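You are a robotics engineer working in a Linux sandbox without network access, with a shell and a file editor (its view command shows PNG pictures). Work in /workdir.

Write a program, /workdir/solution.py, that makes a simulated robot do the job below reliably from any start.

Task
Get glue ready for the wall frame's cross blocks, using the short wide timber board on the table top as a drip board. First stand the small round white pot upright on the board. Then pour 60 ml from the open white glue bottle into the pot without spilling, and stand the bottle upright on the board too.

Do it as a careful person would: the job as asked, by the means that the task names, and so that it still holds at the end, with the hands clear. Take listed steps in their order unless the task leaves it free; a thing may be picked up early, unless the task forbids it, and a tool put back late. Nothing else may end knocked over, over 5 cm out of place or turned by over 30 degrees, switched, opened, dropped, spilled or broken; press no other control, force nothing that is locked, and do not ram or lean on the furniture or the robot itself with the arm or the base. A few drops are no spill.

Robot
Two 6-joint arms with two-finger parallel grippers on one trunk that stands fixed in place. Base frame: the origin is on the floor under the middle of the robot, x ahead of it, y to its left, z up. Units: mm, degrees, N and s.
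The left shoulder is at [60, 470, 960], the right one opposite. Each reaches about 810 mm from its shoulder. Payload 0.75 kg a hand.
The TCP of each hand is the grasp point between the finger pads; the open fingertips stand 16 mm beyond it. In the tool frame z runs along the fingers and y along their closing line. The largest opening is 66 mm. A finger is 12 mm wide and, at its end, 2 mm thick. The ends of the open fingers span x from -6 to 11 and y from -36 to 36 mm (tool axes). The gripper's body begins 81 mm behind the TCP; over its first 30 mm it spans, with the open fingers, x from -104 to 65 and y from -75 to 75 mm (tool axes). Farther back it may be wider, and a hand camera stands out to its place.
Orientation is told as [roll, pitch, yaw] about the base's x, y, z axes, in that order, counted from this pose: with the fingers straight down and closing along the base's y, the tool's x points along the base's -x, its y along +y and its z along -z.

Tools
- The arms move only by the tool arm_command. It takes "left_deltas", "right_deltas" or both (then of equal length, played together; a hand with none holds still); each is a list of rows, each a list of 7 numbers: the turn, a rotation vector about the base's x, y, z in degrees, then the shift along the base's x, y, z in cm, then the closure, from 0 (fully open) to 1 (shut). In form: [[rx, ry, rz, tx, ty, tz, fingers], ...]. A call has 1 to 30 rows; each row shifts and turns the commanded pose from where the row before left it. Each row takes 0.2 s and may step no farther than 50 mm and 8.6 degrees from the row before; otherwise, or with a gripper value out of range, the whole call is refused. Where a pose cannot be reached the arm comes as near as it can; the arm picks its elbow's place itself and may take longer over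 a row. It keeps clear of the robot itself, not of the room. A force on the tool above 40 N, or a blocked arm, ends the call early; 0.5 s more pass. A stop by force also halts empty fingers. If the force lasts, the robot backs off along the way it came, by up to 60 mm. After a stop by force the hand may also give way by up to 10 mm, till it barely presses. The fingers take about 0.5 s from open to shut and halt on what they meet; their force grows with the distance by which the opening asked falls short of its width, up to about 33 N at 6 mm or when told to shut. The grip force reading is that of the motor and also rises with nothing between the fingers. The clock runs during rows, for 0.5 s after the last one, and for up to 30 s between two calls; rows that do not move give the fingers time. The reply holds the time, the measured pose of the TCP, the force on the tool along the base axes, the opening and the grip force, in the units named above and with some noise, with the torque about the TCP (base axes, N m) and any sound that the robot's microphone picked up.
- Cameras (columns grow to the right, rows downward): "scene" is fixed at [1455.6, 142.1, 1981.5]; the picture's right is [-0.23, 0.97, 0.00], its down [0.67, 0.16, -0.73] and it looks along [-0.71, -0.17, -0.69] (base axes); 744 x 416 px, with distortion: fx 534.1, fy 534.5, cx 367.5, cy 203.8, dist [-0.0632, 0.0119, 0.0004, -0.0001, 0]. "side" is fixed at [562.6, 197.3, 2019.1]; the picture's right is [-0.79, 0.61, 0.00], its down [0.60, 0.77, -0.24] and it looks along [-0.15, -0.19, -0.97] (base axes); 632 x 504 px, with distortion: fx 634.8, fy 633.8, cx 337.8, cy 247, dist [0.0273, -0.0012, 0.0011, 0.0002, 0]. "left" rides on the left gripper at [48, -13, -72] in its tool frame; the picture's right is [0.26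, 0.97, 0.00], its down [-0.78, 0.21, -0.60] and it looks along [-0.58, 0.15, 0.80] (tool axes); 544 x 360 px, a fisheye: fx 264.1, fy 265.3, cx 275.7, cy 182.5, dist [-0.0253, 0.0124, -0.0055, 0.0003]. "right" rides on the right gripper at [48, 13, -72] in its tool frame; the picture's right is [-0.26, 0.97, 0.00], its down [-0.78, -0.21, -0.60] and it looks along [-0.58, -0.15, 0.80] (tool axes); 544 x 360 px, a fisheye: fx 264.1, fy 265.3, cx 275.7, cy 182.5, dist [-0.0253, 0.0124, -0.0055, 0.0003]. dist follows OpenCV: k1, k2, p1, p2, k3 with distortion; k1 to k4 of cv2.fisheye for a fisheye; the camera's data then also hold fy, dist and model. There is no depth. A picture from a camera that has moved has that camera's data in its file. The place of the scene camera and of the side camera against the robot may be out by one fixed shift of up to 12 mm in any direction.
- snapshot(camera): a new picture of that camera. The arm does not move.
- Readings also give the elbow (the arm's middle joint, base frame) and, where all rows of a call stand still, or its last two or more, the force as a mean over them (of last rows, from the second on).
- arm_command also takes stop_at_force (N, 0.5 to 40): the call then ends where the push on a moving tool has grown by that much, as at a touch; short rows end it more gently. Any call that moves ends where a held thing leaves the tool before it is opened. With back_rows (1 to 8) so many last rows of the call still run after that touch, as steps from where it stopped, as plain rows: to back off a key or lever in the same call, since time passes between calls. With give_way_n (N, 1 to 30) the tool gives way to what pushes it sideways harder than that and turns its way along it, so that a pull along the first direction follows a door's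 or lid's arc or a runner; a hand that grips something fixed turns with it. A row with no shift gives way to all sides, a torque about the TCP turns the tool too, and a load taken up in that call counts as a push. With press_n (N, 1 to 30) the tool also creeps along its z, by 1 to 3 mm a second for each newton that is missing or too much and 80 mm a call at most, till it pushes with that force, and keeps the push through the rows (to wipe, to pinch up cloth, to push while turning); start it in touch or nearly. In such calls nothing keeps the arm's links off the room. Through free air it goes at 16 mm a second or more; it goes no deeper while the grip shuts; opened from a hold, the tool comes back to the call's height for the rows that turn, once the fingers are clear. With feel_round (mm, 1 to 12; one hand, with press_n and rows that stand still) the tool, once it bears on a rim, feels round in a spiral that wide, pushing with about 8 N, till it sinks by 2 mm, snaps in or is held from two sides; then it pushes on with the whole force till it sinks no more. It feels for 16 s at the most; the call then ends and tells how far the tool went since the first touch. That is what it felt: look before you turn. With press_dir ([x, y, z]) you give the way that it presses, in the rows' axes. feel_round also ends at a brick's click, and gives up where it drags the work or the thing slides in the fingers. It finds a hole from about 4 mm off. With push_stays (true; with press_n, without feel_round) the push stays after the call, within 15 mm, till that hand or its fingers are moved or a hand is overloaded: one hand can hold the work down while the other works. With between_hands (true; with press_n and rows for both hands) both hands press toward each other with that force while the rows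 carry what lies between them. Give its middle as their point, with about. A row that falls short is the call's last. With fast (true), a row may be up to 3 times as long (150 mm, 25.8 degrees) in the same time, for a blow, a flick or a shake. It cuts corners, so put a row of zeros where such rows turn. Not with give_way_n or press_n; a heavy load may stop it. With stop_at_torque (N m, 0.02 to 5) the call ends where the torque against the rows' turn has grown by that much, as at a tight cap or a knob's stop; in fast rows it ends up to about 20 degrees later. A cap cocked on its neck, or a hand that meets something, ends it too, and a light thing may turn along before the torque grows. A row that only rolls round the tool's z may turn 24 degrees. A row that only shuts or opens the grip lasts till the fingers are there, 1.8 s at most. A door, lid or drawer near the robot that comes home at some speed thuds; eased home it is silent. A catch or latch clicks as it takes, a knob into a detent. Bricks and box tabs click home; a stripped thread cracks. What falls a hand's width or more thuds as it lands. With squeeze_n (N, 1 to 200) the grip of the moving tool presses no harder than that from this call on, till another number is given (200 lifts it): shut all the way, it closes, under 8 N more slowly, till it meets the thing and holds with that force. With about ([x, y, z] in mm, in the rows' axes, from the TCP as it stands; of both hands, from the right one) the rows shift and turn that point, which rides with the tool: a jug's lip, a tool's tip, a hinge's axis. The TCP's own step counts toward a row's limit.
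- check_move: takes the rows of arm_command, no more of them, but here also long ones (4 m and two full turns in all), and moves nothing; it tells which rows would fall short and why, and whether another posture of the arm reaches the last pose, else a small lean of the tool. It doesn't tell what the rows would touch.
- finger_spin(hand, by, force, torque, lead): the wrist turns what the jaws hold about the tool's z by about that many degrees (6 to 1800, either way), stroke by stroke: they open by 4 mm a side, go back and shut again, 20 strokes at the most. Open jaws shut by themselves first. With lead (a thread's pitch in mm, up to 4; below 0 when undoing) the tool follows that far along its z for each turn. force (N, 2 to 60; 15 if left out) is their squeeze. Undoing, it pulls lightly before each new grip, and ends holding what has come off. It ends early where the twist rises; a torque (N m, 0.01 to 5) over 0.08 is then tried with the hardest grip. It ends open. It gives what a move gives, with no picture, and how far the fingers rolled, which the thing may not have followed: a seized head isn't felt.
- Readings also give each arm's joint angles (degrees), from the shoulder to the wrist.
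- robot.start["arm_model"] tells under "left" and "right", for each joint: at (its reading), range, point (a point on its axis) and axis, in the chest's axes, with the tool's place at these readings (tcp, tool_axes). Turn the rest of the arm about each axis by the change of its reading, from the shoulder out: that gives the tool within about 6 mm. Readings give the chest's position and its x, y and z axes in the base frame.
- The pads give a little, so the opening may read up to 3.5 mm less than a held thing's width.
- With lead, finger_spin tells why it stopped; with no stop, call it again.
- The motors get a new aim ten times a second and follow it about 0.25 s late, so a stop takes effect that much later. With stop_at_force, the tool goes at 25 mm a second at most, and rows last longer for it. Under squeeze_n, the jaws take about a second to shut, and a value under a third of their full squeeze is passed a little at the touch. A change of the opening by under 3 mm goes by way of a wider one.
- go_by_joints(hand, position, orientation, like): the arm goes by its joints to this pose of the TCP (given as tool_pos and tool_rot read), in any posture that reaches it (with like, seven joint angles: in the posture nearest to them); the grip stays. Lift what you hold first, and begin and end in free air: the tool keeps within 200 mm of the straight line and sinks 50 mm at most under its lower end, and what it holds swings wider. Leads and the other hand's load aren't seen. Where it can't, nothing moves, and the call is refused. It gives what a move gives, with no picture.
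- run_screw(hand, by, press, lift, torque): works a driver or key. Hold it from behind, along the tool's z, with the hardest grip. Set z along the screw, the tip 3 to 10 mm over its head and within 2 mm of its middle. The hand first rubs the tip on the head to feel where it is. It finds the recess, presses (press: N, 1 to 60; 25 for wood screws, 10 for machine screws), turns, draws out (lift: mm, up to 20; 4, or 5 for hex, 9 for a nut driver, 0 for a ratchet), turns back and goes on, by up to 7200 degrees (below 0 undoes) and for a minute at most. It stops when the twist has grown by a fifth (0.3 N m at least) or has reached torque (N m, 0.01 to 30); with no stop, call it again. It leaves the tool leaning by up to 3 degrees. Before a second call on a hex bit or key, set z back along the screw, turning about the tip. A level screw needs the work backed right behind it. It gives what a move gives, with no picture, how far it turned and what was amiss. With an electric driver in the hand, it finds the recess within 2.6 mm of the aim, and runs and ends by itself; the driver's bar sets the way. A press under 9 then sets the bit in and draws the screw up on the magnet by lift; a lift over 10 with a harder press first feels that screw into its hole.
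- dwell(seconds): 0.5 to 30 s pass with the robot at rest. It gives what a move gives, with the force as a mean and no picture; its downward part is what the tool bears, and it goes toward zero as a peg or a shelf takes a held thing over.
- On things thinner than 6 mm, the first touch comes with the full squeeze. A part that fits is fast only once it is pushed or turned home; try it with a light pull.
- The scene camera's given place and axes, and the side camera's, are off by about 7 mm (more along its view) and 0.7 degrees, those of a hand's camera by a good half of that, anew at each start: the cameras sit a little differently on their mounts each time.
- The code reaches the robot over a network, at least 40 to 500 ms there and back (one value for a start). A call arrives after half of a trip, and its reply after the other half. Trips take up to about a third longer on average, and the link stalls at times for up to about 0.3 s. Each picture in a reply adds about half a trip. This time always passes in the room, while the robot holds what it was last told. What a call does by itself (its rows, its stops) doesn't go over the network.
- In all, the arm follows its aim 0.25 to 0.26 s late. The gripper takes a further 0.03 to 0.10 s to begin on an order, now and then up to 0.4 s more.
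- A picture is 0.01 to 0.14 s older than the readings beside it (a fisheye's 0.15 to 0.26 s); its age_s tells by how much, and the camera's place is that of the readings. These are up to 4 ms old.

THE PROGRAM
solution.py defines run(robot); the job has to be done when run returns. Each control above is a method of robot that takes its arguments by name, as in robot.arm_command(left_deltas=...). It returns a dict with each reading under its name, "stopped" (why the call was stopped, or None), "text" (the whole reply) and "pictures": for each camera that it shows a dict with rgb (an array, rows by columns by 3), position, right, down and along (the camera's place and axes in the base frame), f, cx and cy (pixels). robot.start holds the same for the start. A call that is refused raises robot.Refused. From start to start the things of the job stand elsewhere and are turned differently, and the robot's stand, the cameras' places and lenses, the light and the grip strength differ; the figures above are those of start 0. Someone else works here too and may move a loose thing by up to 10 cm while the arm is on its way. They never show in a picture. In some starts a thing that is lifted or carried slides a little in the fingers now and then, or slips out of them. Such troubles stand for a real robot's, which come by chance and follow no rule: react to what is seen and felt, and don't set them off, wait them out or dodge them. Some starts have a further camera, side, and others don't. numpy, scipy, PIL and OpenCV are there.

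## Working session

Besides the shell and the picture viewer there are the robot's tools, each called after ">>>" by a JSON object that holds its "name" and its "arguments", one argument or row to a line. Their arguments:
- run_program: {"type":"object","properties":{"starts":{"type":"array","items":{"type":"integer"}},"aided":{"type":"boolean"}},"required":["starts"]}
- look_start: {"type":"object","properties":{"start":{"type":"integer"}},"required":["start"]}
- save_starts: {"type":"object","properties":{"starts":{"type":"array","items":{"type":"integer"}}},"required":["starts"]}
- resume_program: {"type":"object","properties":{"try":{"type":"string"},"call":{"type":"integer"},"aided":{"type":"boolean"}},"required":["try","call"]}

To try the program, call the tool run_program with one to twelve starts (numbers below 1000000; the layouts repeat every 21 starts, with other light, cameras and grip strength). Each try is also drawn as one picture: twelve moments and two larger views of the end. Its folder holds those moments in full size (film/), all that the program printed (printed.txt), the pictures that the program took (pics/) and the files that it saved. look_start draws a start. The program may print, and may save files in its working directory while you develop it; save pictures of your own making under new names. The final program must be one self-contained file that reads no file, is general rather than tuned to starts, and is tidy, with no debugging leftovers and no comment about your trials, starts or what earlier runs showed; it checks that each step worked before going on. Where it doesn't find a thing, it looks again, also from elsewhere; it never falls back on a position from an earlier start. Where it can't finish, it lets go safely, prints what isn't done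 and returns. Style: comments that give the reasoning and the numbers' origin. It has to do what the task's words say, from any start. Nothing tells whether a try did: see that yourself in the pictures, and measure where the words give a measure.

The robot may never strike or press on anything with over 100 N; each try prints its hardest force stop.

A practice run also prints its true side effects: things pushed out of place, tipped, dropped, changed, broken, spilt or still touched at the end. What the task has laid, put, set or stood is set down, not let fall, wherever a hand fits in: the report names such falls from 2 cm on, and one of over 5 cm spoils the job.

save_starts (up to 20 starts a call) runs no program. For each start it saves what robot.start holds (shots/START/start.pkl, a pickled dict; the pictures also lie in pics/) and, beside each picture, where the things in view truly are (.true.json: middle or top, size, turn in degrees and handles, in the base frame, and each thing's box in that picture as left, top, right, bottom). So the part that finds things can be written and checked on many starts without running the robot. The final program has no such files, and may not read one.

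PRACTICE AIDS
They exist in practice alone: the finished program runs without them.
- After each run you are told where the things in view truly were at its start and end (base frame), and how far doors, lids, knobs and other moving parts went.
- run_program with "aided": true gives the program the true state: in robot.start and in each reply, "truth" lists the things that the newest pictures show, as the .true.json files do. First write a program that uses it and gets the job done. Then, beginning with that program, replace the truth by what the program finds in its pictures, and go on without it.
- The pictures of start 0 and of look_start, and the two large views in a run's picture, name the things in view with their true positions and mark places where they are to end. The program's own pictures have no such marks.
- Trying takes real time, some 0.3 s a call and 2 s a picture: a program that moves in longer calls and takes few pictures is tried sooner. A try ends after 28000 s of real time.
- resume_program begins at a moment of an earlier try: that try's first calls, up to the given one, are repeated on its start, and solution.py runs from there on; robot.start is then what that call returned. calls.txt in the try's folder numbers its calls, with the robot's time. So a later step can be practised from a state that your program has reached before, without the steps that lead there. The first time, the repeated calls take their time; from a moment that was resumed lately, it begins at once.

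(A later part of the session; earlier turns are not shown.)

```bash
cd /workdir/dev && cat src/a_head.py src/c_arm.py
```

```text
"""Stand the pot on the drip board, pour 60 ml of glue into it, stand the bottle beside it.

The fixed cameras tell roughly where things are; the hand cameras then fit each thing's outline from close by.
The right hand carries the pot by its rim and afterwards holds its camera over it, while the left hand tips the
bottle in small steps until the glue's edge on the pot's wall shows 60 ml.

Lengths are in mm, angles in degrees. A pose is a pair (point, rotation matrix) in the base frame.
"""
import itertools
import math
from collections import namedtuple

import cv2
import numpy as np
from scipy.spatial.transform import Rotation

UP = np.array([0.0, 0.0, 1.0])
FLAT = np.array([1.0, 1.0, 0.0])
BENCH_Z = 900.0
DOSE_ML = 60.0

# Sizes of the things, measured in close pictures of them.
BOARD_SIZE = np.array([270.0, 140.0, 38.0])
POT_HEIGHT, POT_RIM, POT_FOOT, POT_WALL = 45.0, 42.0, 36.2, 1.4
POT_FLOOR, POT_FLOOR_RADIUS = 2.0, 33.4     # inside
BOTTLE_HALF = np.array([32.0, 22.5])        # half axes of the oval body
NECK_HALF = np.array([14.3, 10.3])          # half axes of the oval neck
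SHOULDER_Z, NECK_Z, MOUTH_Z = 118.0, 148.0, 168.0
COLLAR_RADIUS, COLLAR_Z = 15.5, 151.0       # the round dark collar under the thread
# The two edges that bound the last 36 mm of an open finger as its hand's camera sees it, in the tool's frame.
FINGER_OUTLINE = np.array([[14.6, 54.0, -20.0], [8.8, 34.0, 16.0], [-1.2, 33.0, 16.0], [-12.7, 36.0, -20.0]])


class Trouble(Exception):
    """A step did not work; it may be tried again."""


# ---------------------------------------------------------------- geometry

def norm(v):
    return np.linalg.norm(v, axis=-1)


def unit(v):
    return v / norm(v)[..., None]


def turn(rotvec):
    """Rotation matrix of a rotation vector, or a stack of them."""
    rotvec = np.asarray(rotvec, float)
    return Rotation.from_rotvec(rotvec.reshape(-1, 3), degrees=True).as_matrix().reshape(rotvec.shape + (3,))


def turn_of(R):
    return Rotation.from_matrix(R).as_rotvec(degrees=True)


def turn_between(a, b):
    """Rotation vector of the least turn from one unit vector to another."""
    axis = np.cross(a, b)
    return np.degrees(np.arctan2(norm(axis), a @ b)) * axis / (norm(axis) + 1e-9)


def about_z(angle):
    return turn(np.multiply.outer(angle, UP))


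def about_y(angle):
    return turn(np.multiply.outer(angle, [0.0, 1.0, 0.0]))


def bearing(v):
    return np.degrees(np.arctan2(v[..., 1], v[..., 0]))


def heading(azimuth):
    return about_z(azimuth)[..., 0]


def wrap(angle, period=360.0):
    return (angle + period / 2) % period - period / 2


def lean(axis):
    """Angle of a unit vector from the vertical."""
    return np.degrees(np.arccos(np.clip(axis[..., 2], -1.0, 1.0)))


def tool_axes(azimuth, down, roll=0.0):
    """Fingers toward azimuth and so many degrees under level; at roll 0 they close level, camera underneath."""
    return about_z(azimuth) @ about_y(np.add(down, 90.0)) @ about_z(roll)


def azimuth_of(R):
    """The way that a tool faces, from its closing line: that also holds with the fingers straight down."""
    return bearing(R[:, 1]) - 90


def over(value, limit, scale):
    """Cost that is nil up to a limit and reaches 1 at limit + scale; a negative scale makes it a lower limit."""
    return np.maximum((value - limit) / scale, 0.0) ** 2


def grid(*axes):
    """Every combination of the given values, as one flat array per axis."""
    return [a.ravel().astype(float) for a in np.meshgrid(*axes, indexing="ij")]


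# ---------------------------------------------------------------- the arms

# From the robot's arm model. Joints here are: azimuth, lean of the upper arm, bend of the elbow (0 is straight),
# and the wrist's swivel, bend and roll.
UPPER_ARM, FOREARM, WRIST_TO_TCP, ELBOW_OFFSET = 305.7, 300.0, 200.0, 11.25
# From shoulder to wrist. Near the full 606 mm the joints' friction reads as a great force and can stop the arm.
EASY_STRETCH, FAR_STRETCH, LAST_STRETCH = 555.0, 588.0, 598.0
FULL_OPENING = 66.0
CRUISE_Z = BENCH_Z + 270        # the gripper's body hangs up to 100 mm under the TCP, and the bottle is 168 tall
# A joint that reverses stays put until its command has crossed a band of friction. These widths are a little under
# those measured, so that making up for them does not overshoot.
FRICTION_BAND = np.array([0.3, 2.1, 1.0, 0.7, 0.7, 0.7])
FINGERS_DOWN = np.diag([-1.0, 1.0, -1.0])       # the pose from which the readings count the tool's turn

Held = namedtuple("Held", "thing foot axes")     # the thing's pose is in the tool's frame


class Arm:
    """One arm and its gripper, moved along straight lines with the joints' friction made up for.

    The hand truly lies up to 30 mm and 8 degrees from where it is read. What the pictures show of that is kept in
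    error, which shifts the whole arm, and in tilt, which turns its camera. Both hold while the posture stays similar.
    """

    def __init__(self, robot, side):
        self.robot, self.side = robot, side
        self.inward = 1 if side == "right" else -1      # the way to turn toward the robot's middle
        self.shoulder = np.array(robot.start["chest position"]) + [60.0, -470.0 * self.inward, 0.0]
        self.error, self.tilt = np.zeros(3), np.eye(3)
        self.read(robot.start)
        self.mount = mount_error(View(robot.start["pictures"][side]), self.p, self.R)
        self.command = self.joints.copy()
        self.in_band = np.zeros(6)      # where each command lies in its friction band, from -1 to 1
        self.closure = 0.0
        self.held = None
        self.seat = None                # the bottle's pose in the own camera's frame, as it sat when it was gripped
        self.slid = 0.0                 # how far it has slid down since

    # Kinematics. All of these take stacks of poses as well.

    def pose_at(self, q):
        upper, fore = np.radians(q[..., 1]), np.radians(q[..., 1] + q[..., 2])
        out = UPPER_ARM * np.sin(upper) + FOREARM * np.sin(fore)
        up = UPPER_ARM * np.cos(upper) + FOREARM * np.cos(fore)
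        forearm = about_z(q[..., 0]) @ about_y(q[..., 1] + q[..., 2])
        R = forearm @ about_z(q[..., 3]) @ about_y(q[..., 4]) @ about_z(q[..., 5])
        return self.shoulder + heading(q[..., 0]) * out[..., None] + UP * up[..., None] + WRIST_TO_TCP * R[..., 2], R

    def wrist(self, p, R):
        return p - WRIST_TO_TCP * R[..., 2] - self.shoulder

    def arm_joints(self, p, R):
        w = self.wrist(p, R)
        bend = np.arccos(np.clip((norm(w)**2 - UPPER_ARM**2 - FOREARM**2) / (2 * UPPER_ARM * FOREARM), -1.0, 1.0))
        sag = np.arctan2(FOREARM * np.sin(bend), UPPER_ARM + FOREARM * np.cos(bend))
        return np.stack([bearing(w), lean(unit(w)) - np.degrees(sag), np.degrees(bend)], -1)

    def solve(self, p, R, swivel):
        """The joints for a pose. Of the wrist's two postures, the one whose swivel is nearer to the given one."""
        q = self.arm_joints(p, R)
        M = np.swapaxes(about_z(q[..., 0]) @ about_y(q[..., 1] + q[..., 2]), -1, -2) @ R
        way = np.where(np.abs(wrap(bearing(M[..., 2]) - swivel)) <= 90, 1.0, -1.0)[..., None]
        wrist = [bearing(way * M[..., 2]), way[..., 0] * lean(M[..., 2]), bearing(way * M[..., 2, :] * [-1, 1, 0])]
        return np.concatenate([q, np.stack(wrist, -1)], -1)

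    def radial(self, p):
        return bearing(p - self.shoulder)

    def strain(self, p, R, swivel):
        """Cost of a pose for the arm; about 1 is still harmless."""
        q, stretch = self.solve(p, R, swivel), norm(self.wrist(p, R))
        swivel, bend, roll = np.moveaxis(np.abs(q[..., 3:]), -1, 0)
        # With the wrist stretched, a small turn of the tool can ask half a turn of its joints.
        return (over(stretch, EASY_STRETCH, 20) + over(stretch, FAR_STRETCH, 2.5) + over(stretch, 260, -30)
                + over(q[..., 1], 72, 4) + over(swivel, 150, 10) + over(roll, 160, 5)
                + over(bend, 90, 8) + over(bend, 15, -3))

    # Readings and commands.

    def read(self, reply):
        self.p = reply[self.side + "_tool_pos"] + self.error
        self.levelled = False           # whether error and tilt have been found since the arm last moved
        self.R = Rotation.from_euler("xyz", reply[self.side + "_tool_rot"], degrees=True).as_matrix() @ FINGERS_DOWN
        self.width = reply[self.side + "_gripper_width"]
        # The pose tells the arm's joints more finely than their readings do, but not those of a stretched wrist.
        wrist = np.array(reply[self.side + "_joint angles"][4:]) * [self.inward, 1, self.inward]
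        self.joints = np.append(self.arm_joints(self.p, self.R), wrist)

    def correct(self, shift):
        self.error, self.shoulder, self.p = self.error + shift, self.shoulder + shift, self.p + shift

    def lag(self):
        return self.command - self.joints

    def push(self):
        """How far the command lies under the hand. In free air weight keeps that negative, even on the way down."""
        return self.p[2] - self.pose_at(self.command)[0][2]

    def settle(self, reply, command):
        """Take in the reply to a command. Tells whether the arm got to its end."""
        lag = self.lag()
        before = self.joints  # DEV
        self.read(reply)
        done = not reply["stopped"] and "out of reach" not in reply["text"]
        if done:
            self.in_band = np.clip(self.in_band + 2 * (command - self.joints - lag) / FRICTION_BAND, -1, 1)
            self.command = command
        else:       # the rest of the command is dropped
            note("STOP", self.side, reply["stopped"], self.p, reply[self.side + "_contact_force"], self.joints)  # DEV
            self.command, self.in_band = self.joints.copy(), np.zeros(6)
        trace("play", self.side, before, self.joints, self.command, self.in_band, reply, bool(self.held))  # DEV
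        if self.held and self.width < 1:
            name, self.held = self.held.thing.name, None
            raise Trouble(f"the {name} slipped out of the fingers")
        return done

    def play(self, commands, patience=6):
        """Run through joint commands as rows of arm_command."""
        commands = np.vstack([self.command, commands])
        p, R = self.pose_at(commands)
        # A row may step 50 mm and 8.6 degrees.
        size = np.maximum(norm(np.diff(p, axis=0)) / 45, norm(turn_of(R[1:] @ np.swapaxes(R[:-1], 1, 2))) / 8)
        steps = [np.linspace(a, b, max(math.ceil(n), 1) + 1)[1:] for a, b, n in zip(commands, commands[1:], size)]
        commands = np.vstack([self.command, *steps])
        for first in range(0, len(commands) - 1, 30):
            part = commands[first:first + 31]
            p, R = self.pose_at(part)
            rows = np.column_stack([turn_of(R[1:] @ np.swapaxes(R[:-1], 1, 2)), np.diff(p, axis=0) / 10,
                                    np.full(len(part) - 1, self.closure)])
            reply = self.robot.arm_command(**{self.side + "_deltas": rows.tolist()})
            if self.settle(reply, part[-1]):
                continue
            # With the elbow bent by under 40 degrees, friction alone can read as the 40 N that stop the arm. Nothing on
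            # the bench is heavy enough to resist like that. A brisk move gets through, so go on from two rows ahead.
            if patience and "force" in (reply["stopped"] or "") and self.joints[2] < 40:
                ahead = first + np.argmin(norm(part - self.joints)) + 2
                return self.play(commands[min(ahead, len(commands) - 1):], patience - 1)
            return False
        return True

    def hop(self, command):
        """Go to a joint command by the joints. Unlike rows, this passes a stretched wrist and sets the command anew."""
        p, R = self.pose_at(command)
        like = np.insert(command + [0, -ELBOW_OFFSET, ELBOW_OFFSET, 0, 0, 0], 2, 0.0)
        like[::2] *= self.inward
        rpy = Rotation.from_matrix(R @ FINGERS_DOWN).as_euler("xyz", degrees=True)
        try:
            reply = self.robot.go_by_joints(hand=self.side, position=(p - self.error).tolist(),
                                            orientation=rpy.tolist(), like=like.tolist())
        except self.robot.Refused:      # it finds no way near the end of the arm's reach; rows come as near as they can
            note("hop refused", self.joints, command)  # DEV
            return self.play([command])
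        return self.settle(reply, command)

    def follow(self, path):
        """Lead the joints along a path. Each one that reverses gets its command led across its friction band."""
        commands, in_band, last = [], self.in_band, self.joints
        for q in path:
            # The command crosses by four times the wanted move, so that a tiny move cannot throw a joint far.
            in_band, last = np.clip(in_band + 8 * (q - last) / FRICTION_BAND, -1, 1), q
            commands.append(self.command + q - self.joints + (in_band - self.in_band) * FRICTION_BAND / 2)
        bends = np.array([self.command[4]] + [command[4] for command in commands])
        stretched = (np.minimum(np.abs(bends[1:]), np.abs(bends[:-1])) < 6) | (bends[1:] * bends[:-1] < 0)
        for by_joints, group in itertools.groupby(zip(stretched, commands), key=lambda pair: pair[0]):
            part = [command for _, command in group]
            if not (self.hop(part[-1]) if by_joints else self.play(part)):
                return False
        return True

    def path_to(self, p, R, swivel, speed):
        """Joints that take the TCP along a straight line, easing in and out, while the wrist's joints turn evenly."""
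        goal = self.solve(p, R, swivel)
        goal[3:] = np.clip(goal[3:], [-174, -104, -174], [174, 125, 174])       # the wrist's ranges
        if norm(self.wrist(p, R)) > LAST_STRETCH + 4:
            raise Trouble(f"the {self.side} arm cannot reach the place")
        # A row takes 0.2 s. At 100 mm/s the joints turn by up to 6 degrees a row.
        rows = max(norm(p - self.p) / 0.2, np.abs(goal - self.joints).max() / 0.06) / speed
        t = np.linspace(0, 1, math.ceil(rows) + 2)[1:, None]
        share = (t + t * t * (3 - 2 * t)) / 2
        path = self.joints + share * (goal - self.joints)
        for _ in range(10):
            path[:, :3] += 0.6 * (self.arm_joints(self.p + share * (p - self.p), self.pose_at(path)[1]) - path[:, :3])
        return path

    def move(self, p, R, swivel=None, speed=90.0, within=8.0):
        """Go to a pose at about speed (mm/s), and correct until the reading is within so many mm of it."""
        stops, free_lag = 0, self.lag()
        for _ in range(5):
            if not self.follow(self.path_to(p, R, self.joints[3] if swivel is None else swivel, speed)):
                stops += 1
                if stops == 3:
                    raise Trouble(f"something stops the {self.side} arm")
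            elif norm(p - self.p) < within and norm(turn_of(R @ self.R.T)) < max(within / 2, 2):
                return
            elif np.abs(self.lag()).max() > 6 or self.push() > 20:      # twice what friction and load explain
                self.play([self.joints + free_lag])
                raise Trouble(f"the {self.side} hand has run into something")
        note("miss", self.side, p - self.p, turn_of(R @ self.R.T))  # DEV
        if norm(p - self.p) > within + 10 or norm(turn_of(R @ self.R.T)) > within / 2 + 8:
            raise Trouble(f"the {self.side} arm does not get to its place")

    def shift(self, by, **options):
        self.move(self.p + by, self.R, **options)

    def drawn_in(self, p, R, stretch):
        """p, drawn level toward the shoulder until the arm is stretched no more than that."""
        while norm(self.wrist(p, R)) > stretch and norm(self.wrist(p, R) * FLAT) > 50:
            p = p - 2 * unit(self.wrist(p, R) * FLAT)
        return p

    def travel(self, p, R, swivel, within=8.0):
        """Take the empty hand to a pose by way of the cruising height, where it does all its turning."""
        if norm(p - self.p) > 70 or norm(turn_of(R @ self.R.T)) > 30:
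            self.correct(-self.error)
            self.tilt = np.eye(3)
            if self.p[2] < CRUISE_Z - 30:
                overhead = self.drawn_in(self.p * FLAT + CRUISE_Z * UP, self.R, EASY_STRETCH)
                self.move(overhead, self.R, speed=140, within=30)
            if p[2] < CRUISE_Z - 10:
                overhead = self.drawn_in(p * FLAT + CRUISE_Z * UP, R, EASY_STRETCH)
                self.move(overhead, R, swivel, speed=140, within=30)
        self.move(p, R, swivel, speed=120, within=within)

    def park(self):
        """Fingers down, in front of the own shoulder and short of the bench."""
        self.travel(self.shoulder + [240.0, 0.0, 210.0], tool_axes(0.0, 90.0), 0.0, within=30)

    def roll(self, angle, per_row):
        """Turn the last joint alone, so that the others stay where friction holds them."""
        steps = np.linspace(0, angle, math.ceil(abs(angle) / per_row) + 1)[1:]
        return self.follow(self.joints + np.outer(steps, np.eye(6)[5]))

    def tipping(self):
        """How far the tool is rolled to its right about its fingers, from closing level with the camera underneath."""
        return np.degrees(np.arctan2(self.R[2, 1], -self.R[2, 0]))

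    def rise(self, by):
        """Go up by that much, and as little back as the arm's reach allows."""
        self.move(self.drawn_in(self.p + by * UP, self.R, FAR_STRETCH), self.R, speed=60, within=12)

    def open_to(self, width):
        """Set the fingers and give them time to get there."""
        self.closure, self.held = 1 - width / FULL_OPENING, None
        self.play([self.command] * 2)

    def view(self):
        return View(self.robot.snapshot(camera=self.side)["pictures"][self.side], self)

    # Holding a thing.

    def grip(self, thing, foot, axes):
        """Shut on a thing that has this pose in the tool's frame."""
        self.open_to(0)
        note("width", self.width)  # DEV
        if not thing.grip_widths[0] < self.width < thing.grip_widths[1]:
            raise Trouble(f"the fingers did not close on the {thing.name}")
        if thing is BOTTLE:
            view, foot_at, axes_at = self.view(), self.p + self.tilt.T @ self.R @ foot, self.tilt.T @ self.R @ axes
            drop = collar_drop(view, foot_at, axes_at) or 0.0
            if drop > 8:        # good grips read up to 2
                raise Trouble("the fingers are too high on the bottle or too short of it")
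            self.seat = view.axes @ (foot_at - drop * axes_at[:, 2] - view.eye), view.axes @ axes_at
        self.held, self.slid = Held(thing, foot, axes), 0.0

    def carried(self):
        """The pose of the held thing."""
        return self.p + self.R @ self.held.foot, self.R @ self.held.axes

    def follow_slide(self):
        """Follow up a slide of the held bottle. The hand's own camera tells that to about 3 mm."""
        view = self.view()
        slid = collar_drop(view, view.eye + self.seat[0] @ view.axes, view.axes.T @ self.seat[1])
        if slid is not None and abs(slid - self.slid) > 3:
            self.held = self.held._replace(foot=self.held.foot - (slid - self.slid) * self.held.axes[:, 2])
            self.slid = slid

    def holds_badly(self):
        """Whether the upper edge of the fingers has got near the bottle's shoulder, where it would slip out."""
        return self.held.thing is BOTTLE and (abs(self.slid) > 12 or self.width < BOTTLE.grip_widths[0])

    def check_hold(self):
        self.follow_slide()
        if self.holds_badly():
            raise Trouble("the bottle has slid in the fingers")

    def carry(self, foot, R, swivel=None, **options):
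        """Bring the held thing's foot to a point, or as near as the arm reaches, with the tool at R."""
        self.move(self.drawn_in(foot - R @ self.held.foot, R, LAST_STRETCH), R, swivel, **options)

    def touch_down(self, gap, sure):
        """Lower the held thing, which hangs about gap over its support, until that bears it.

        The part of the way that is sure to be free goes at once, the rest in steps of 5 mm. A hand that friction holds
        stops sinking too, so there has to be a push as well: 6 mm of it press with about 4 N.
        """
        line, R, lowest = self.p.copy(), self.R, self.p[2] - gap - 35
        stalls, free_lag = 0, self.lag()
        for step in [max(sure, 5)] + [5] * 40:
            z = self.p[2]
            line[2] = z - step
            self.follow(self.path_to(line, R, self.joints[3], 50))
            stalls = stalls + 1 if z - self.p[2] < 1.5 else 0
            trace("sink", self.p[2] - lowest - 35, self.command - self.joints)  # DEV
            if self.push() < -2:
                free_lag = self.lag()
            if self.push() > (6 if stalls > 1 else 20):
                note("touch at", self.p[2] - lowest - 35, self.push(), free_lag)  # DEV
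                self.play([self.joints + free_lag])     # or the hand would drop as it lets go
                return
            if self.p[2] < lowest:
                break
        raise Trouble(f"there is nothing under the {self.held.thing.name} to stand it on")
```

```bash
cd /workdir/dev && cat src/d_plan.py
```

```text
# ---------------------------------------------------------------- planning

# The gripper's body as given, and the wrist behind it, as points in the tool's frame.
HAND = np.vstack([np.stack(grid(np.linspace(-104, 65, 7), np.linspace(-75, 75, 7), (-81, -111)), -1),
                  oval(45.0, -160.0, 8), oval(45.0, -200.0, 8)])
BODY_GRIP_Z = 90.0      # well under the bottle's shoulder, yet so high that the hand's body clears bench and board
HOVER = 28.0            # things are carried this far over the board: heights are read up to 20 mm off
# Wrist postures. The bottle's arm keeps its wrist hinged sideways, which leaves the last joint room to pour.
HINGED_DOWN, HINGED_SIDEWAYS = 0.0, 70.0


def crowding(p, R, places):
    """Cost of the hand's body coming within 20 mm of the bench or of the boxes round the things at places."""
    points = p[..., None, :] + HAND @ np.swapaxes(R, -1, -2)
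    gap = points[..., 2] - BENCH_Z
    for thing, foot, axes in places:
        gap = np.minimum(gap, np.max(np.abs((points - foot) @ axes) - thing.solid.max(0), -1))
    return over(gap.min(-1), 20, -6)


def board_margin(board, points):
    """How far inside the board's edges the points lie."""
    foot, axes = board
    return np.min(BOARD_SIZE[:2] / 2 - np.abs((points - foot) @ axes)[..., :2], -1)


def board_spots(board, radius):
    """Places on the board for a foot of that radius, and what it costs to be near an edge there."""
    foot, axes = board
    spots = foot + np.stack(grid(np.arange(-105, 106, 7.5), np.arange(-30, 31, 7.5), [BOARD_SIZE[2]]), -1) @ axes.T
    spare = board_margin(board, spots) - radius
    keep = spare >= 9       # things are set down to within about that much
    return spots[keep], over(spare[keep], 33, -12) + over(spare[keep], 15, -4)


def nearness(distance):
    """Cost of the bottle standing so far from the pot. They would touch at 65 to 74 mm, as the oval is turned."""
    return over(distance, 120, -22) + over(distance, 90, -4)


def choose_pot_spot(board, pot_arm, bottle_arm, places):
    """A place that both arms reach and that leaves room for the bottle.

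    With level fingers an arm reaches 715 mm from its shoulder with ease and 772 mm at its far stretch. Pouring needs
    a reserve, since the tipped bottle's weight draws the hand short.
    """
    def level_reach(points, reserve):
        distance = norm((points - bottle_arm.shoulder) * FLAT)
        return over(distance, 715, 25) + over(distance + reserve, 772, 4)

    spots, cost = board_spots(board, POT_FOOT)
    others, other_cost = board_spots(board, BOTTLE_HALF.mean())
    cost += over(norm((spots - pot_arm.shoulder) * FLAT), 680, 22) + level_reach(spots, 10)
    cost += sum(over(norm((spots - foot) * FLAT), 100, -6) for _, foot, _ in places)
    cost += np.min(other_cost + level_reach(others, 0) + nearness(norm(spots[:, None] - others)), 1)
    return spots[np.argmin(cost + norm(spots - board[0]) / 1000)]


def upright_axes(held, azimuth, slant=0.0):
    """The tool's axes that face azimuth and hold a thing upright, however it sits in the fingers; raised by slant."""
    R = tool_axes(0.0, 0.0)
    R = turn(turn_between(R @ held.axes[:, 2], UP)) @ R
    return about_z(azimuth) @ about_y(-slant) @ about_z(-azimuth_of(R)) @ R


def plan_landing(arm, held, spots, spot_cost, places):
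    """Cost, place of the foot and tool's axes for standing a held thing on the best of spots.

    To reach far, the fingers are raised by a slant: the thing then lands on the edge of its foot and rights itself,
    about a point halfway up to the grip. The bottle would topple from 28 degrees, the squat pot from 60.
    """
    swivel, easy_turn, easy_slant = (HINGED_DOWN, 0, 10.0) if held.thing is POT else (HINGED_SIDEWAYS, 20, 3.5)
    plans = []
    for turned, slant in zip(*grid(np.arange(-36, 37, 6), np.arange(0, 2.6, 0.5) * easy_slant)):
        R = upright_axes(held, arm.radial(spots) + turned, slant)
        feet = spots + (held.foot @ held.axes[:, 2]) / 2 * (R @ held.axes[:, 2]) * FLAT
        p = feet - R @ held.foot
        cost = spot_cost + arm.strain(p + HOVER * UP, R, swivel)
        cost += ((turned - easy_turn) / 40)**2 + (slant / easy_slant)**2
        best = np.argsort(cost)[:12]        # the hand's room is costly to work out
        cost = cost[best] + crowding(p[best], R[best], places)
        plans.append((cost.min(), feet[best[cost.argmin()]], R[best[cost.argmin()]]))
    return min(plans, key=lambda plan: plan[0])


def plan_bottle_landing(arm, held, board, pot_foot, places, hovering_at=None):
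    spots, cost = board_spots(board, BOTTLE_HALF.mean())
    cost += nearness(norm((spots - pot_foot) * FLAT))
    if hovering_at is not None:     # among spots that are as good, stay
        cost += np.minimum(norm((spots - hovering_at) * FLAT), 20) / 40
    return plan_landing(arm, held, spots, cost, places)


def rim_grip(foot, azimuth, down, side):
    """The pose that pinches the pot's wall on its left (side 1) or right (-1), one finger inside and one outside."""
    # The fingers widen toward the hand, and the flatter they lie the sooner their lower edge meets the rim behind
    # the pinch. So they go in a little ahead of the pot's middle, and less deep when flat.
    z = POT_HEIGHT + np.interp(down, [30, 45, 55], [3, -2, -7])
    p = foot + UP * z + heading(azimuth + 90 * side) * (POT_RIM - 2.5) + heading(azimuth) * 6
    return p, turn(-7 * side * heading(azimuth)) @ tool_axes(azimuth, down)       # the wall flares by 7 degrees


def plan_pot_grip(arm, foot, spot, places):
    """Azimuth, pitch and side of a pinch that also suits standing the pot on spot. Steep is safe, flat reaches far."""
    turns, plans = np.arange(-40.0, 41, 5), []
    for down, side in itertools.product(range(30, 66, 5), (-1, 1)):
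        p, R = rim_grip(foot, arm.radial(foot) + turns, down, side)
        cost = arm.strain(p, R, HINGED_DOWN) + crowding(p, R, places) + (turns / 40)**2
        held = Held(POT, (foot - p[0]) @ R[0], R[0].T)
        cost += plan_landing(arm, held, spot[None], 0.0, places)[0] + over(down, 62, -15) + over(down, 55, -3.5)
        plans.append((cost.min(), arm.radial(foot) + turns[cost.argmin()], down, side))
    return min(plans)[1:]


def pour_pose(rim, held, azimuth, down, roll):
    """The tool's pose at a roll, for the bottle as it is held.

    Drips fall straight down and a full stream lands 20 mm ahead, so the mouth stays 10 mm short of the middle
    of the rim. It comes down as the bottle tips, at the rate that a pure roll gives, to 36 mm over the rim.
    """
    R = tool_axes(azimuth, down, roll)
    along = R @ held.axes[:, 2]
    foot_clear = MOUTH_Z * along[..., 2] + BOTTLE_HALF[1] * norm(along * FLAT) + 22 - POT_HEIGHT
    height = np.maximum(36 + 1.15 * np.maximum(93 - lean(along), 0), foot_clear)
    mouth = rim - 10 * unit(along * FLAT) + UP * height[..., None]
    return mouth - MOUTH_Z * along - R @ held.foot, R


def plan_pour(arm, held, pot_foot, places):
    """Cost, azimuth and pitch of the tool for pouring. The tool points left of the pot and tips to its right."""
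    grip_down = lean(upright_axes(held, 0.0)[:, 2]) - 90
    turns, down = grid(np.arange(10, 51, 5), np.arange(5, 31, 5))
    azimuth, cost = arm.radial(pot_foot) + turns, ((down - grip_down) / 15)**2 + ((turns - 28) / 20)**2
    for roll in (70.0, 100.0):
        p, R = pour_pose(pot_foot + UP * POT_HEIGHT, held, azimuth, down, roll)
        cost += (arm.strain(p, R, HINGED_SIDEWAYS) + crowding(p, R, places)) / 2
    return cost.min(), azimuth[cost.argmin()], down[cost.argmin()]


def plan_bottle_grip(arm, bottle, board, pot_foot, places):
    """Azimuth and pitch for gripping the bottle across its narrow way, with a view to pouring and standing it."""
    foot, axes = bottle
    end, skew = grid((0, 180), np.arange(-35, 36, 5))
    azimuth, plans = bearing(axes[:, 0]) + end + skew, []
    for down in (5.0, 10.0, 15.0, 20.0, 25.0):
        p, R = foot + UP * BODY_GRIP_Z, tool_axes(azimuth, down)
        # Skewed by 35 degrees the bottle is 52 mm wide, which still leaves 7 mm beside each finger.
        cost = (skew / 18)**2 + over(down, 20, -12) + over(down, 20, 8)
        for back in (0, 55, 110):
            pose = p - heading(azimuth) * back, R
            cost += (arm.strain(*pose, HINGED_SIDEWAYS) + crowding(*pose, places)) / 2
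        in_tool = tool_axes(0.0, down).T
        held = Held(BOTTLE, -BODY_GRIP_Z * in_tool[:, 2], in_tool)
        cost += plan_pour(arm, held, pot_foot, places)[0] + plan_bottle_landing(arm, held, board, pot_foot, places)[0]
        plans.append((cost.min(), azimuth[cost.argmin()], down))
    note("plan bottle", np.array(min(plans)))  # DEV
    return min(plans)[1:]


# How a hand's camera looks at a place: at a point so high over it, from out mm away and up mm higher, and so many
# degrees off the tool's direction. The picture spans 76 degrees from that direction; the fingertips show at 28.
Stance = namedtuple("Stance", "height out up off")
WIDE_LOOK = Stance(0, 200, 360, 22)         # through the clear field over the fingertips
CLOSE_LOOK = Stance(50, 165, 250, 31)       # the fingers pass well over the bottle
BOARD_LOOK = Stance(80, 280, 290, 33)       # takes in a bottle that hangs over the board
GLUE_LOOK = Stance(50, 145, 175, 38)        # takes in the pot's far wall and the bottle's mouth over it


def plan_overlook(arm, place, stance):
    """A pose, rolled over so that the camera is on top, that shows a place midway between the fingers.

    The tool points inward of the place: that gives the wrist room for the half turn and leaves room for the other hand.
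    """
    turns, = grid(np.arange(5, 46, 5))
    down = np.degrees(np.arctan2(stance.up, stance.out)) - stance.off
    R = tool_axes(arm.radial(place) + arm.inward * turns, down, 180.0)
    camera = [48.0, 13.0 * arm.inward, -72.0] + arm.mount       # the fingers pass about 90 mm from it
    sight = unit(about_y(-stance.off)[:, 2] - [0, camera[1] / 90, 0]) * math.hypot(stance.out, stance.up)
    p = place + UP * stance.height - R @ (camera + sight)
    best = np.argmin(arm.strain(p, R, 60.0 * arm.inward) + ((turns - 18) / 15)**2)
    return p[best], R[best], 60.0 * arm.inward
```

```bash
cd /workdir/dev && sed -n 1,250p src/e_job.py
```

```text
# ---------------------------------------------------------------- the job

# Search merit and fit quality: true finds score about 0.3 to 0.5 in both, look-alikes 0.2 at most.
GOOD_MERIT, GOOD_FIT, SURE_FIT = 0.14, 0.22, 0.37
TURNED_OVER = 1.7       # spread of a search after the wrist has turned over, which can reverse the hand's errors
BOARD_Z = BENCH_Z + BOARD_SIZE[2]
ML_PER_DEGREE = 13.0    # near level, the glue's surface in the bottle is 150 by 64 mm and swings about the lip
ENOUGH_ML = DOSE_ML - 2
SAFE_ROLL = 62.0        # even a nearly full bottle would not run before about 68 degrees


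class Job:
    def __init__(self, robot):
        self.robot = robot
        self.right, self.left = Arm(robot, "right"), Arm(robot, "left")
        self.cameras = [camera for camera in ("scene", "side") if camera in robot.start["pictures"]]
        self.at = {}            # the poses of the standing things, by name
        self.refuted = {}       # the places where a close look has just found nothing, by name
        self.origin = {}        # for each arm, the joints with which it had lifted its thing, and by how much
        self.volume = 0.0
        self.undone = ["the pot is not on the board", "the glue is not poured", "the bottle is not on the board"]

    def places(self, *things):
        return [(thing, *self.at[thing.name]) for thing in things if thing.name in self.at]

    def on_board(self, thing):
        return thing.name in self.at and self.at[thing.name][0][2] == BOARD_Z

    def support(self, thing, foot):
        """The height at which a thing stands whose foot is seen there. Near the board's edge, that seen decides."""
        if thing is BOARD or board_margin(self.at["board"], foot) + (foot[2] - (BENCH_Z + BOARD_Z) / 2) / 2 < 0:
            return BENCH_Z
        return BOARD_Z

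    # Looking.

    def sightings(self, view, thing, centre, span, last):
        """Good finds of a thing round centre or on the board, as (merit, Fit). Those near its last pose count more."""
        areas = [(centre * FLAT + UP * BENCH_Z, span)]
        if thing is not BOARD and norm((self.at["board"][0] - centre) * FLAT) < max(span) + BOARD_SIZE[0] / 2:
            areas.append((self.at["board"][0] * FLAT + UP * BOARD_Z, (144, 144)))
        others = [foot for other, foot, _ in self.places(POT, BOTTLE) if thing is not other and thing is not BOARD]
        found = []
        for middle, half in areas:
            guesses = [last] if last and last[0][2] == middle[2] else []
            for merit, f in search(view, thing, middle, half, guesses):
                if guesses and norm((f.foot - last[0]) * FLAT) < 40:     # there, a good contour is proof enough
                    merit = max(1.5 * merit, f.quality * GOOD_MERIT / GOOD_FIT)
                free = all(norm((f.foot - other) * FLAT) > 55 for other in others)
                if merit > GOOD_MERIT and free and self.support(thing, f.foot) == middle[2]:
                    found.append((merit, f))
        return found

    def locate(self, views, thing, last):
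        """Find a thing anywhere in reach: in the fixed cameras' views, or else with the free hands' cameras."""
        centre = np.array([580.0, 0.0, BENCH_Z])        # of that part of the bench which the arms reach
        found = [entry for view in views for entry in self.sightings(view, thing, centre, (288, 624), last)]
        if thing.name in self.refuted:
            place = self.refuted.pop(thing.name)
            found = [entry for entry in found if norm((entry[1].foot - place) * FLAT) > 40]
        for arm, y in ((self.right, -150), (self.left, 150), (self.right, -400), (self.left, 400)):
            if not found and not arm.held:
                arm.travel(*plan_overlook(arm, centre + [0, y, 0], WIDE_LOOK), within=30)
                found = self.sightings(arm.view(), thing, centre + [0, y, 0], (240, 240), last)
                arm.park()
        if not found:
            raise Trouble(f"the {thing.name} is nowhere to be seen")
        best = max(found, key=lambda entry: entry[0])[1]
        foot = np.mean([f.foot for _, f in found if norm(f.foot - best.foot) < 25], 0)
        self.at[thing.name] = foot * FLAT + UP * self.support(thing, best.foot), best.axes
        note("located", thing.name, self.at[thing.name][0] - true(thing)[0], [round(float(m), 2) for m, _ in found])  # DEV

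    def survey(self):
        """Find everything that is not in a hand, afresh."""
        views = [View(self.robot.snapshot(camera=camera)["pictures"][camera]) for camera in self.cameras]
        before, self.at = self.at, {}
        for thing, in_hand in ((BOARD, None), (POT, self.right.held), (BOTTLE, self.left.held)):
            if not in_hand:
                self.locate(views, thing, before.get(thing.name))

    def level(self, view, thing, f, z):
        """Take in the fit of a standing thing in a hand's view.

        Such a thing is upright and at a known height, so its tilt and height in the view are the hand's errors. So are
        the first 25 mm of its shift, unless the hand has been levelled already; the rest is a move of the thing.
        """
        arm = view.arm
        shift = (self.at[thing.name][0] - f.foot) * FLAT
        shift *= 0 if arm.levelled else 25 / max(norm(shift), 25)
        self.at[thing.name] = (f.foot + shift) * FLAT + z * UP, f.axes
        arm.correct(self.at[thing.name][0] - f.foot)
        arm.tilt, arm.levelled = arm.tilt @ f.tilt, True
        view.place_camera()
        if thing is BOARD and self.on_board(POT):
            # Seen broadside, the board can tell its distance 25 mm wrong. The round pot on it sets bounds to that;
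            # blur makes it look up to 3 % too large, which is 13 mm too near.
            pot = track(view, POT, *self.at["pot"], (15, 15, 15, 1, 1, 1))
            ray = unit(self.at["board"][0] - view.eye)
            nearer = (BOARD_Z - pot.foot[2]) / ray[2]
            note("ranged", nearer, pot.quality)  # DEV
            if pot.quality > GOOD_FIT and abs(nearer) < 35:
                arm.correct((nearer - np.clip(nearer, -3, 13)) * ray)
                view.place_camera()

    def inspect(self, arm, thing, stance):
        """Look down on a thing with a hand's camera, following it if it has been moved. Gives the levelled view."""
        tilt, aimed = np.eye(3), False
        for _ in range(4):
            foot, axes = self.at[thing.name]
            p, R, swivel = plan_overlook(arm, foot, stance)
            arm.travel(p, tilt @ R, swivel, within=6 if aimed else 16)
            view = arm.view()
            found = self.sightings(view, thing, foot, (144, 144), (foot, axes))
            if not found:
                self.refuted[thing.name] = foot
                break
            f = max(found, key=lambda entry: entry[0])[1]
            judge("inspect %s" % [round(float(m), 2) for m, _ in found], thing, view, f)  # DEV
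            z = self.support(thing, f.foot)
            if norm(f.foot - foot) > 70:
                self.at[thing.name] = f.foot * FLAT + z * UP, f.axes
                continue
            self.level(view, thing, f, z)
            # A hand that is far off its stance may hide a part of the thing behind a finger, which spoils the fit.
            miss = (self.at[thing.name][0] - arm.p) @ arm.tilt.T @ arm.R - (foot - p) @ R
            note("aim", miss)  # DEV
            if aimed or norm(miss) < 0.08 * math.hypot(stance.out, stance.up):
                return view
            tilt, aimed = arm.tilt, True
        raise Trouble(f"the {thing.name} cannot be made out from close by")

    def update(self, view, thing, spread=1.0):
        """Follow up a standing thing in a hand's view, and level the view by it."""
        arm, (foot, axes) = view.arm, self.at[thing.name]
        slack = (15, 15, 1.5, 0.4, 0.4, 6) if arm.levelled else (15, 15, 10, 4, 4, 6)
        for passes_left in (2, 1, 0):
            f = track(view, thing, foot, axes, slack, spread=spread)
            judge("update", thing, view, f)  # DEV
            if arm.levelled or f.quality > 1.5 * GOOD_FIT or not passes_left:
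                break
            arm.tilt = arm.tilt @ f.tilt        # a tilt of over 6 degrees is only found by stages
            view.place_camera()
        if f.quality < GOOD_FIT:
            raise Trouble(f"the {thing.name} is not where it was")
        self.level(view, thing, f, foot[2])

    def update_on_board(self, view, thing):
        """Correct and give the pose of a thing that stands on the board, from a view that is levelled by the board."""
        f = track(view, thing, *self.at[thing.name], (15, 15, 8, 2, 2, 8))
        judge("on board", thing, view, f)  # DEV
        if f.quality < GOOD_FIT:
            raise Trouble(f"the {thing.name} is not where it was")
        ray = shown(view, f)[0] - view.eye      # where the line of sight to its foot meets the board
        self.at[thing.name] = (view.eye + ray * (BOARD_Z - view.eye[2]) / ray[2]) * FLAT + BOARD_Z * UP, f.axes
        return self.at[thing.name]

    def confirm(self, arm, thing):
        """A last look before the fingers go round a thing. Only a part of it shows, but that tells if it is gone."""
        view = arm.view()
        f = track(view, thing, *self.at[thing.name], (15, 15, 5, 4, 4, 6))
        judge("confirm", thing, view, f)  # DEV
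        if f.quality < 0.7 * GOOD_FIT or norm((f.foot - self.at[thing.name][0]) * FLAT) > 14:
            raise Trouble(f"the {thing.name} is not where it was")

    @staticmethod
    def update_held(view, arm):
        """Correct the pose of a held thing from the other hand's levelled view. Tells whether it was seen."""
        held, pivot = arm.held, arm.p
        foot, axes = arm.carried()
        thing, f = TIPPED_BOTTLE if held.thing is BOTTLE and lean(axes[:, 2]) > 45 else held.thing, None
        # A held thing can swing about the fingers' closing line, and the wrist's roll is read some degrees off.
        # So if it is not found well at once, it is sought turned in these ways too.
        swings = [(15, 0), (-15, 0), (30, 0), (-30, 0)] if thing is POT else [(7, 0), (-7, 0), (0, 6), (0, -6)]
        for swing in [(0, 0), *swings]:
            swung = turn(arm.R[:, 1:] @ swing)
            start = pivot + swung @ (foot - pivot)
            tried = track(view, thing, start, swung @ axes, (12, 12, 10, 5, 5, 8), pivot)
            if not f or tried.quality > f.quality + 0.03:
                f, shift, in_tool = tried, tried.tilt @ (tried.foot - start), arm.R.T @ tried.tilt @ swung
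            if f.quality > SURE_FIT:
                break
        judge("held %d,%d" % swing, held.thing, view, f, pivot)  # DEV
        if f.quality < GOOD_FIT:
            return False
        arm.held = Held(held.thing, in_tool @ arm.R @ held.foot, arm.R.T @ f.tilt @ f.axes)
        # From this far, blur makes the small white pot look about 2 % too large, and so too near.
        arm.correct(shift + (0.02 * (f.foot - view.eye) if held.thing is POT else 0))
        return True

    def stands_on_board(self, thing, view=None):
        """Whether a thing stands upright with its whole foot on the board, in a view that is levelled by the board."""
        if not self.on_board(thing):
            return False
        foot, axes = self.update_on_board(view or self.inspect(self.right, BOARD, BOARD_LOOK), thing)
        spare = board_margin(self.at["board"], foot + thing.solid[thing.solid[:, 2] == 0] @ axes.T).min()
        note("STANDS", thing.name, "spare", spare, "true margin", board_margin((true(BOARD)[0], about_z(true(BOARD)[1])), true(thing)[0]))  # DEV
        return spare > -3       # the fits are good to about that much

    # Taking up and setting down.

    def take_up(self, arm, thing, foot, axes):
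        """Shut on a thing that has this pose in the tool's frame, and lift it to the carrying height."""
        arm.grip(thing, foot, axes)
        rise = BOARD_Z + HOVER - self.at.pop(thing.name)[0][2]
        self.origin[arm] = arm.joints, 0.0
        arm.rise(rise)
        self.origin[arm] = arm.joints, rise

    def carry_back(self, arm):
        """Bring the held thing over the place where it came from, which is known to be clear."""
        joints, _ = self.origin[arm]
        p, R = arm.pose_at(joints)
        if norm((p - arm.p) * FLAT) > 20:
            arm.move(p + max(arm.slid, 0) * UP, R, joints[3], speed=60)

    def put_back(self, arm):
        self.carry_back(arm)
        arm.touch_down(self.origin[arm][1], sure=0)
        self.let_go(arm)

    def let_go(self, arm):
        """Open, and leave the way that the fingers came: up from the pot's rim, back from the bottle."""
        if arm is self.right:
            arm.open_to(14)     # a leaning pot slides gently down between the fingers
            arm.open_to(36)     # wider, and the inner finger would meet the wall as the pot narrows
            arm.rise(45)
        else:
            arm.open_to(FULL_OPENING)
            arm.shift(-75 * heading(azimuth_of(arm.R)) + 10 * UP, speed=60, within=15)
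        arm.closure = 0.0

    def set_down(self, arm, watcher, plan):
        """Stand the held thing on the board; plan() gives the landing as things stand at the moment.

        The other hand's camera sees thing and board together, so that neither arm's error matters.
        """
        thing, seen = arm.held.thing, [False]
        for _ in range(5):
            _, spot, R = plan()
            note("set_down", spot + HOVER * UP - arm.carried()[0], "lean", lean(arm.carried()[1][:, 2]), true(thing)[2], "slant", lean(R @ arm.held.axes[:, 2]), "error", arm.error, "margin", board_margin(self.at["board"], spot), "stretch", norm(arm.wrist(spot + HOVER * UP - R @ arm.held.foot, R)))  # DEV
            if seen[-1] and norm((spot - arm.carried()[0]) * FLAT) < 6 and lean(arm.R @ R[2]) < 5:
                break
            arm.carry(spot + HOVER * UP, R, HINGED_DOWN if thing is POT else HINGED_SIDEWAYS, speed=80, within=4)
            if thing is BOTTLE:
                arm.follow_slide()
            view = watcher.view()
            self.update(view, BOARD)
            seen.append(self.update_held(view, arm))
        if not any(seen):
            raise Trouble(f"the {thing.name} cannot be seen over the board")
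```

```bash
cd /workdir/dev && sed -n 251,490p src/e_job.py
```

```text
        foot, axes = arm.carried()
        gap = (foot + thing.solid @ axes.T)[:, 2].min() - BOARD_Z
        arm.touch_down(gap, sure=gap - 14)
        self.at[thing.name] = foot * FLAT + BOARD_Z * UP, about_z(bearing(axes[:, 0]))
        self.let_go(arm)
        view = watcher.view()
        self.update(view, BOARD)
        if not self.stands_on_board(thing, view):
            raise Trouble(f"the {thing.name} stands over the board's edge")

    # The pot.

    def pot_spot(self):
        return choose_pot_spot(self.at["board"], self.right, self.left, self.places(BOTTLE))

    def pick_pot(self):
        arm = self.right
        self.inspect(arm, POT, CLOSE_LOOK)
        foot = self.at["pot"][0]
        azimuth, down, side = plan_pot_grip(arm, foot, self.pot_spot(), self.places(BOARD, BOTTLE))
        note("plan pot", down, side, azimuth)  # DEV
        # From here the camera, which sits under the tool, sees the whole pot between the fingers.
        arm.travel(foot - 70 * heading(azimuth) + 85 * UP, tool_axes(azimuth, np.clip(down, 45, 60)), HINGED_DOWN)
        self.update(arm.view(), POT, TURNED_OVER)
        foot, tilt = self.at["pot"][0], arm.tilt
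        p, R = rim_grip(foot, azimuth, down, side)
        R = tilt @ R
        arm.closure = 1 - 44 / FULL_OPENING
        arm.move(arm.drawn_in(p + 40 * UP, R, LAST_STRETCH), R, HINGED_DOWN, within=5)
        self.confirm(arm, POT)
        arm.move(p, R, speed=50, within=4)
        self.take_up(arm, POT, (foot - arm.p) @ tilt.T @ arm.R, arm.R.T @ tilt)

    def stand_pot(self):
        if self.left.held:      # its camera is needed
            self.put_back(self.left)
            self.left.park()
            self.survey()
        self.inspect(self.left, BOARD, BOARD_LOOK)
        if not self.right.held:
            self.pick_pot()

        def plan():
            return plan_landing(self.right, self.right.held, self.pot_spot()[None], 0.0, self.places(BOARD, BOTTLE))

        self.set_down(self.right, self.left, plan)

    # The bottle.

    def pick_bottle(self):
        arm = self.left
        self.inspect(arm, BOTTLE, CLOSE_LOOK)
        azimuth, down = plan_bottle_grip(arm, self.at["bottle"], self.at["board"], self.at["pot"][0],
                                         self.places(BOARD, POT))
        R = tool_axes(azimuth, down)
        arm.travel(self.at["bottle"][0] + BODY_GRIP_Z * UP - 110 * heading(azimuth), R, HINGED_SIDEWAYS)
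        # At 60 mm the fingertips are still short of the bottle. So short a move adds little error, and a wide search
        # could take the room's edges for the bottle's.
        for spread, back in ((TURNED_OVER, 60), (0.5, -4)):
            self.update(arm.view(), BOTTLE, spread)
            p = self.at["bottle"][0] + BODY_GRIP_Z * UP - back * heading(azimuth)
            arm.move(p, arm.tilt @ R, speed=50, within=4)
        # The fingers centre the bottle and turn its long axis their way.
        self.take_up(arm, BOTTLE, (self.at["bottle"][0] - arm.p) @ R * [1, 0, 1], R.T @ about_z(azimuth))
        arm.check_hold()

    def stand_bottle(self):
        arm = self.left
        if not arm.held:
            self.pick_bottle()
        view = self.inspect(self.right, BOARD, BOARD_LOOK)
        self.update_on_board(view, POT)
        arm.follow_slide()
        if board_margin(self.at["board"], arm.carried()[0]) > -60:      # then it is in the picture
            self.update_held(view, arm)

        def plan():
            return plan_bottle_landing(arm, arm.held, self.at["board"], self.at["pot"][0], self.places(BOARD, POT),
                                       hovering_at=arm.carried()[0])

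        self.set_down(arm, self.right, plan)

    # The glue.

    def watch_pot(self):
        """The right hand's levelled view of the pot; measures the glue in it."""
        view = self.right.view()
        self.update(view, POT)
        self.volume = glue_volume(view, self.at["pot"][0])
        return view

    def mouth_offset(self):
        """How far the bottle's mouth is from its place, which is 10 mm short of the pot's middle."""
        foot, axes = self.left.carried()
        return (foot + MOUTH_Z * axes[:, 2] + 10 * unit(axes[:, 2] * FLAT) - self.at["pot"][0]) * FLAT

    def pouring_aim(self):
        return plan_pour(self.left, self.left.held, self.at["pot"][0], self.places(BOARD, POT))[1:]

    def tip_until_it_runs(self):
        """Tip the bottle step by step, keeping its mouth over the pot, until the glue in the pot grows."""
        arm, before, roll, doubts = self.left, self.volume, SAFE_ROLL, 0
        spare = 25          # the loaded arm sags by up to that much unseen
        least_lag = np.inf  # the least by which the bottle's tilt has been seen to trail the wrist's roll
        while True:
            if roll == SAFE_ROLL:
                aim = self.pouring_aim()
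            p, R = pour_pose(self.at["pot"][0] + POT_HEIGHT * UP, arm.held, *aim, roll)
            arm.move(arm.drawn_in(p + spare * UP, R, LAST_STRETCH), R, speed=50, within=5)
            arm.check_hold()
            view = self.watch_pot()
            if self.volume > before + (2 if before else 0):
                note("runs at", roll, true(BOTTLE)[2], "ml", self.volume)  # DEV
                return
            seen, tilt = self.update_held(view, arm), lean(arm.carried()[1][:, 2])
            # The loaded wrist trails by up to 15 degrees, of which 6 come on the way. Twice that means a false fit.
            seen = seen and roll - tilt < least_lag + 12
            least_lag = min(least_lag, roll - tilt) if seen else least_lag
            note("roll", roll, "tilt", tilt, true(BOTTLE)[2], "mouth", self.mouth_offset(), "error", arm.error, "str", norm(arm.wrist(arm.p, arm.R)), "ml", self.volume)  # DEV
            # At the end of its reach the arm may not get nearer. Up to 21 mm off, the stream still clears the rim.
            if seen and norm(self.mouth_offset()) < 12 + 3 * doubts:
                # Near level, a step lets out half a dose at the most.
                roll, doubts = roll + (6.0 if roll - least_lag < 72 else DOSE_ML / 2 / ML_PER_DEGREE), 0
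            else:
                doubts += 1
            spare = 0 if seen else spare
            if doubts > 3:
                raise Trouble("the bottle's mouth cannot be seen over the pot")
            if roll > 125:
                raise Trouble("no glue comes out of the bottle")

    def dose(self, last):
        """Pour in pulses, beginning with the bottle just running; last is what the pot held before it ran.

        Falling glue heaps up in the pot and hides 5 to 10 ml, so the bottle is tipped back for each measurement.
        A pulse lets out a good half of what stands over the lip; the rest is allowed for in the next one.
        """
        arm = self.left
        depth = arm.tipping()
        for _ in range(16):
            arm.roll(depth - 9 - arm.tipping(), 5.0)
            self.robot.dwell(seconds=0.6)
            arm.check_hold()
            seen = self.update_held(self.watch_pot(), arm)
            missing, gained = DOSE_ML - self.volume, max(self.volume - last, 0)
            note("ML", self.volume, "depth", depth, "mouth", self.mouth_offset())  # DEV
            if self.volume > ENOUGH_ML:
                return
            if seen and norm(self.mouth_offset()) > 15:
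                arm.carry(arm.carried()[0] - self.mouth_offset(), arm.R, speed=40, within=4)
            # Never more than 5 ml too much stands over the lip, so even runny glue cannot overshoot by more.
            depth += np.clip((min(1.6 * missing, missing + 5) - 0.8 * gained) / ML_PER_DEGREE, -1.5, 2.3)
            last = self.volume
            arm.roll(depth - arm.tipping(), 2.0)
            note("pulse", arm.tipping(), true(BOTTLE)[2])  # DEV
            self.robot.dwell(seconds=1.5)
        raise Trouble("no more glue comes out of the bottle")

    def pour(self):
        arm = self.left
        if not arm.held:
            self.pick_bottle()
        before = self.volume = glue_volume(self.inspect(self.right, POT, GLUE_LOOK), self.at["pot"][0])
        if before > ENOUGH_ML:
            return
        arm.check_hold()
        azimuth = self.pouring_aim()[0]
        # The foot dips by 15 mm on the way between upright and tipped.
        beside = self.at["pot"][0] + 120 * heading(azimuth + 90) + (HOVER + 20) * UP, upright_axes(arm.held, azimuth)
        arm.carry(*beside, HINGED_SIDEWAYS)
        arm.check_hold()
        try:
            self.tip_until_it_runs()
            self.dose(before)
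        finally:
            if arm.held:    # stop the glue first, and let the last drip fall into the pot
                arm.roll(min(SAFE_ROLL - arm.tipping(), 0), 6.0)
                arm.carry(*beside, speed=60, within=12)

    # The whole.

    def do_what_is_left(self):
        self.survey()
        if not self.stands_on_board(POT):
            self.stand_pot()
        self.undone = ["the glue is not poured", "the bottle is not on the board"]
        if self.volume <= ENOUGH_ML:
            self.pour()
        self.undone = ["the bottle is not on the board"]
        if not self.stands_on_board(BOTTLE):
            self.stand_bottle()
        self.undone = ["the hands are not clear"]
        self.clear_hands()
        self.undone = ["pot and bottle could not both be seen on the board at the end"]
        self.survey()
        if not (self.on_board(POT) and self.on_board(BOTTLE)):
            raise Trouble("something has left the board")

    def clear_hands(self):
        """Take the hands out of the way: a loaded one back over where its load came from, an empty one home."""
        for arm in (self.left, self.right):
            if arm.held and arm.holds_badly():
                self.put_back(arm)
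            if arm.held:
                self.carry_back(arm)
            else:
                if arm.closure > 0.9 or arm.p[2] < BENCH_Z + 140:
                    self.let_go(arm)
                arm.closure = 0.0
                arm.park()


def run(robot):
    job, troubles = Job(robot), []
    # Each attempt takes stock afresh and does what is left. A trouble that keeps coming back is not one of chance.
    while len(troubles) < 14 and not any(troubles.count(trouble) > 6 for trouble in troubles):
        try:
            if troubles:
                job.clear_hands()
            else:       # this makes the commanded poses known
                job.left.hop(job.left.joints)
                job.right.hop(job.right.joints)
            job.do_what_is_left()
            print(f"Done: pot and bottle stand on the board, with {job.volume:.0f} ml of glue in the pot.")
            return
        except (Trouble, robot.Refused) as trouble:
            print(f"Trouble: {trouble}.")
            troubles.append(str(trouble))
            note("TROUBLE", str(trouble))  # DEV
    for arm in (job.left, job.right):
        try:
            if arm.held:
                job.put_back(arm)
            arm.park()
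        except (Trouble, robot.Refused) as trouble:
            print(f"Trouble: {trouble}.")
    print("Not done:", "; ".join(job.undone) + ".")
```

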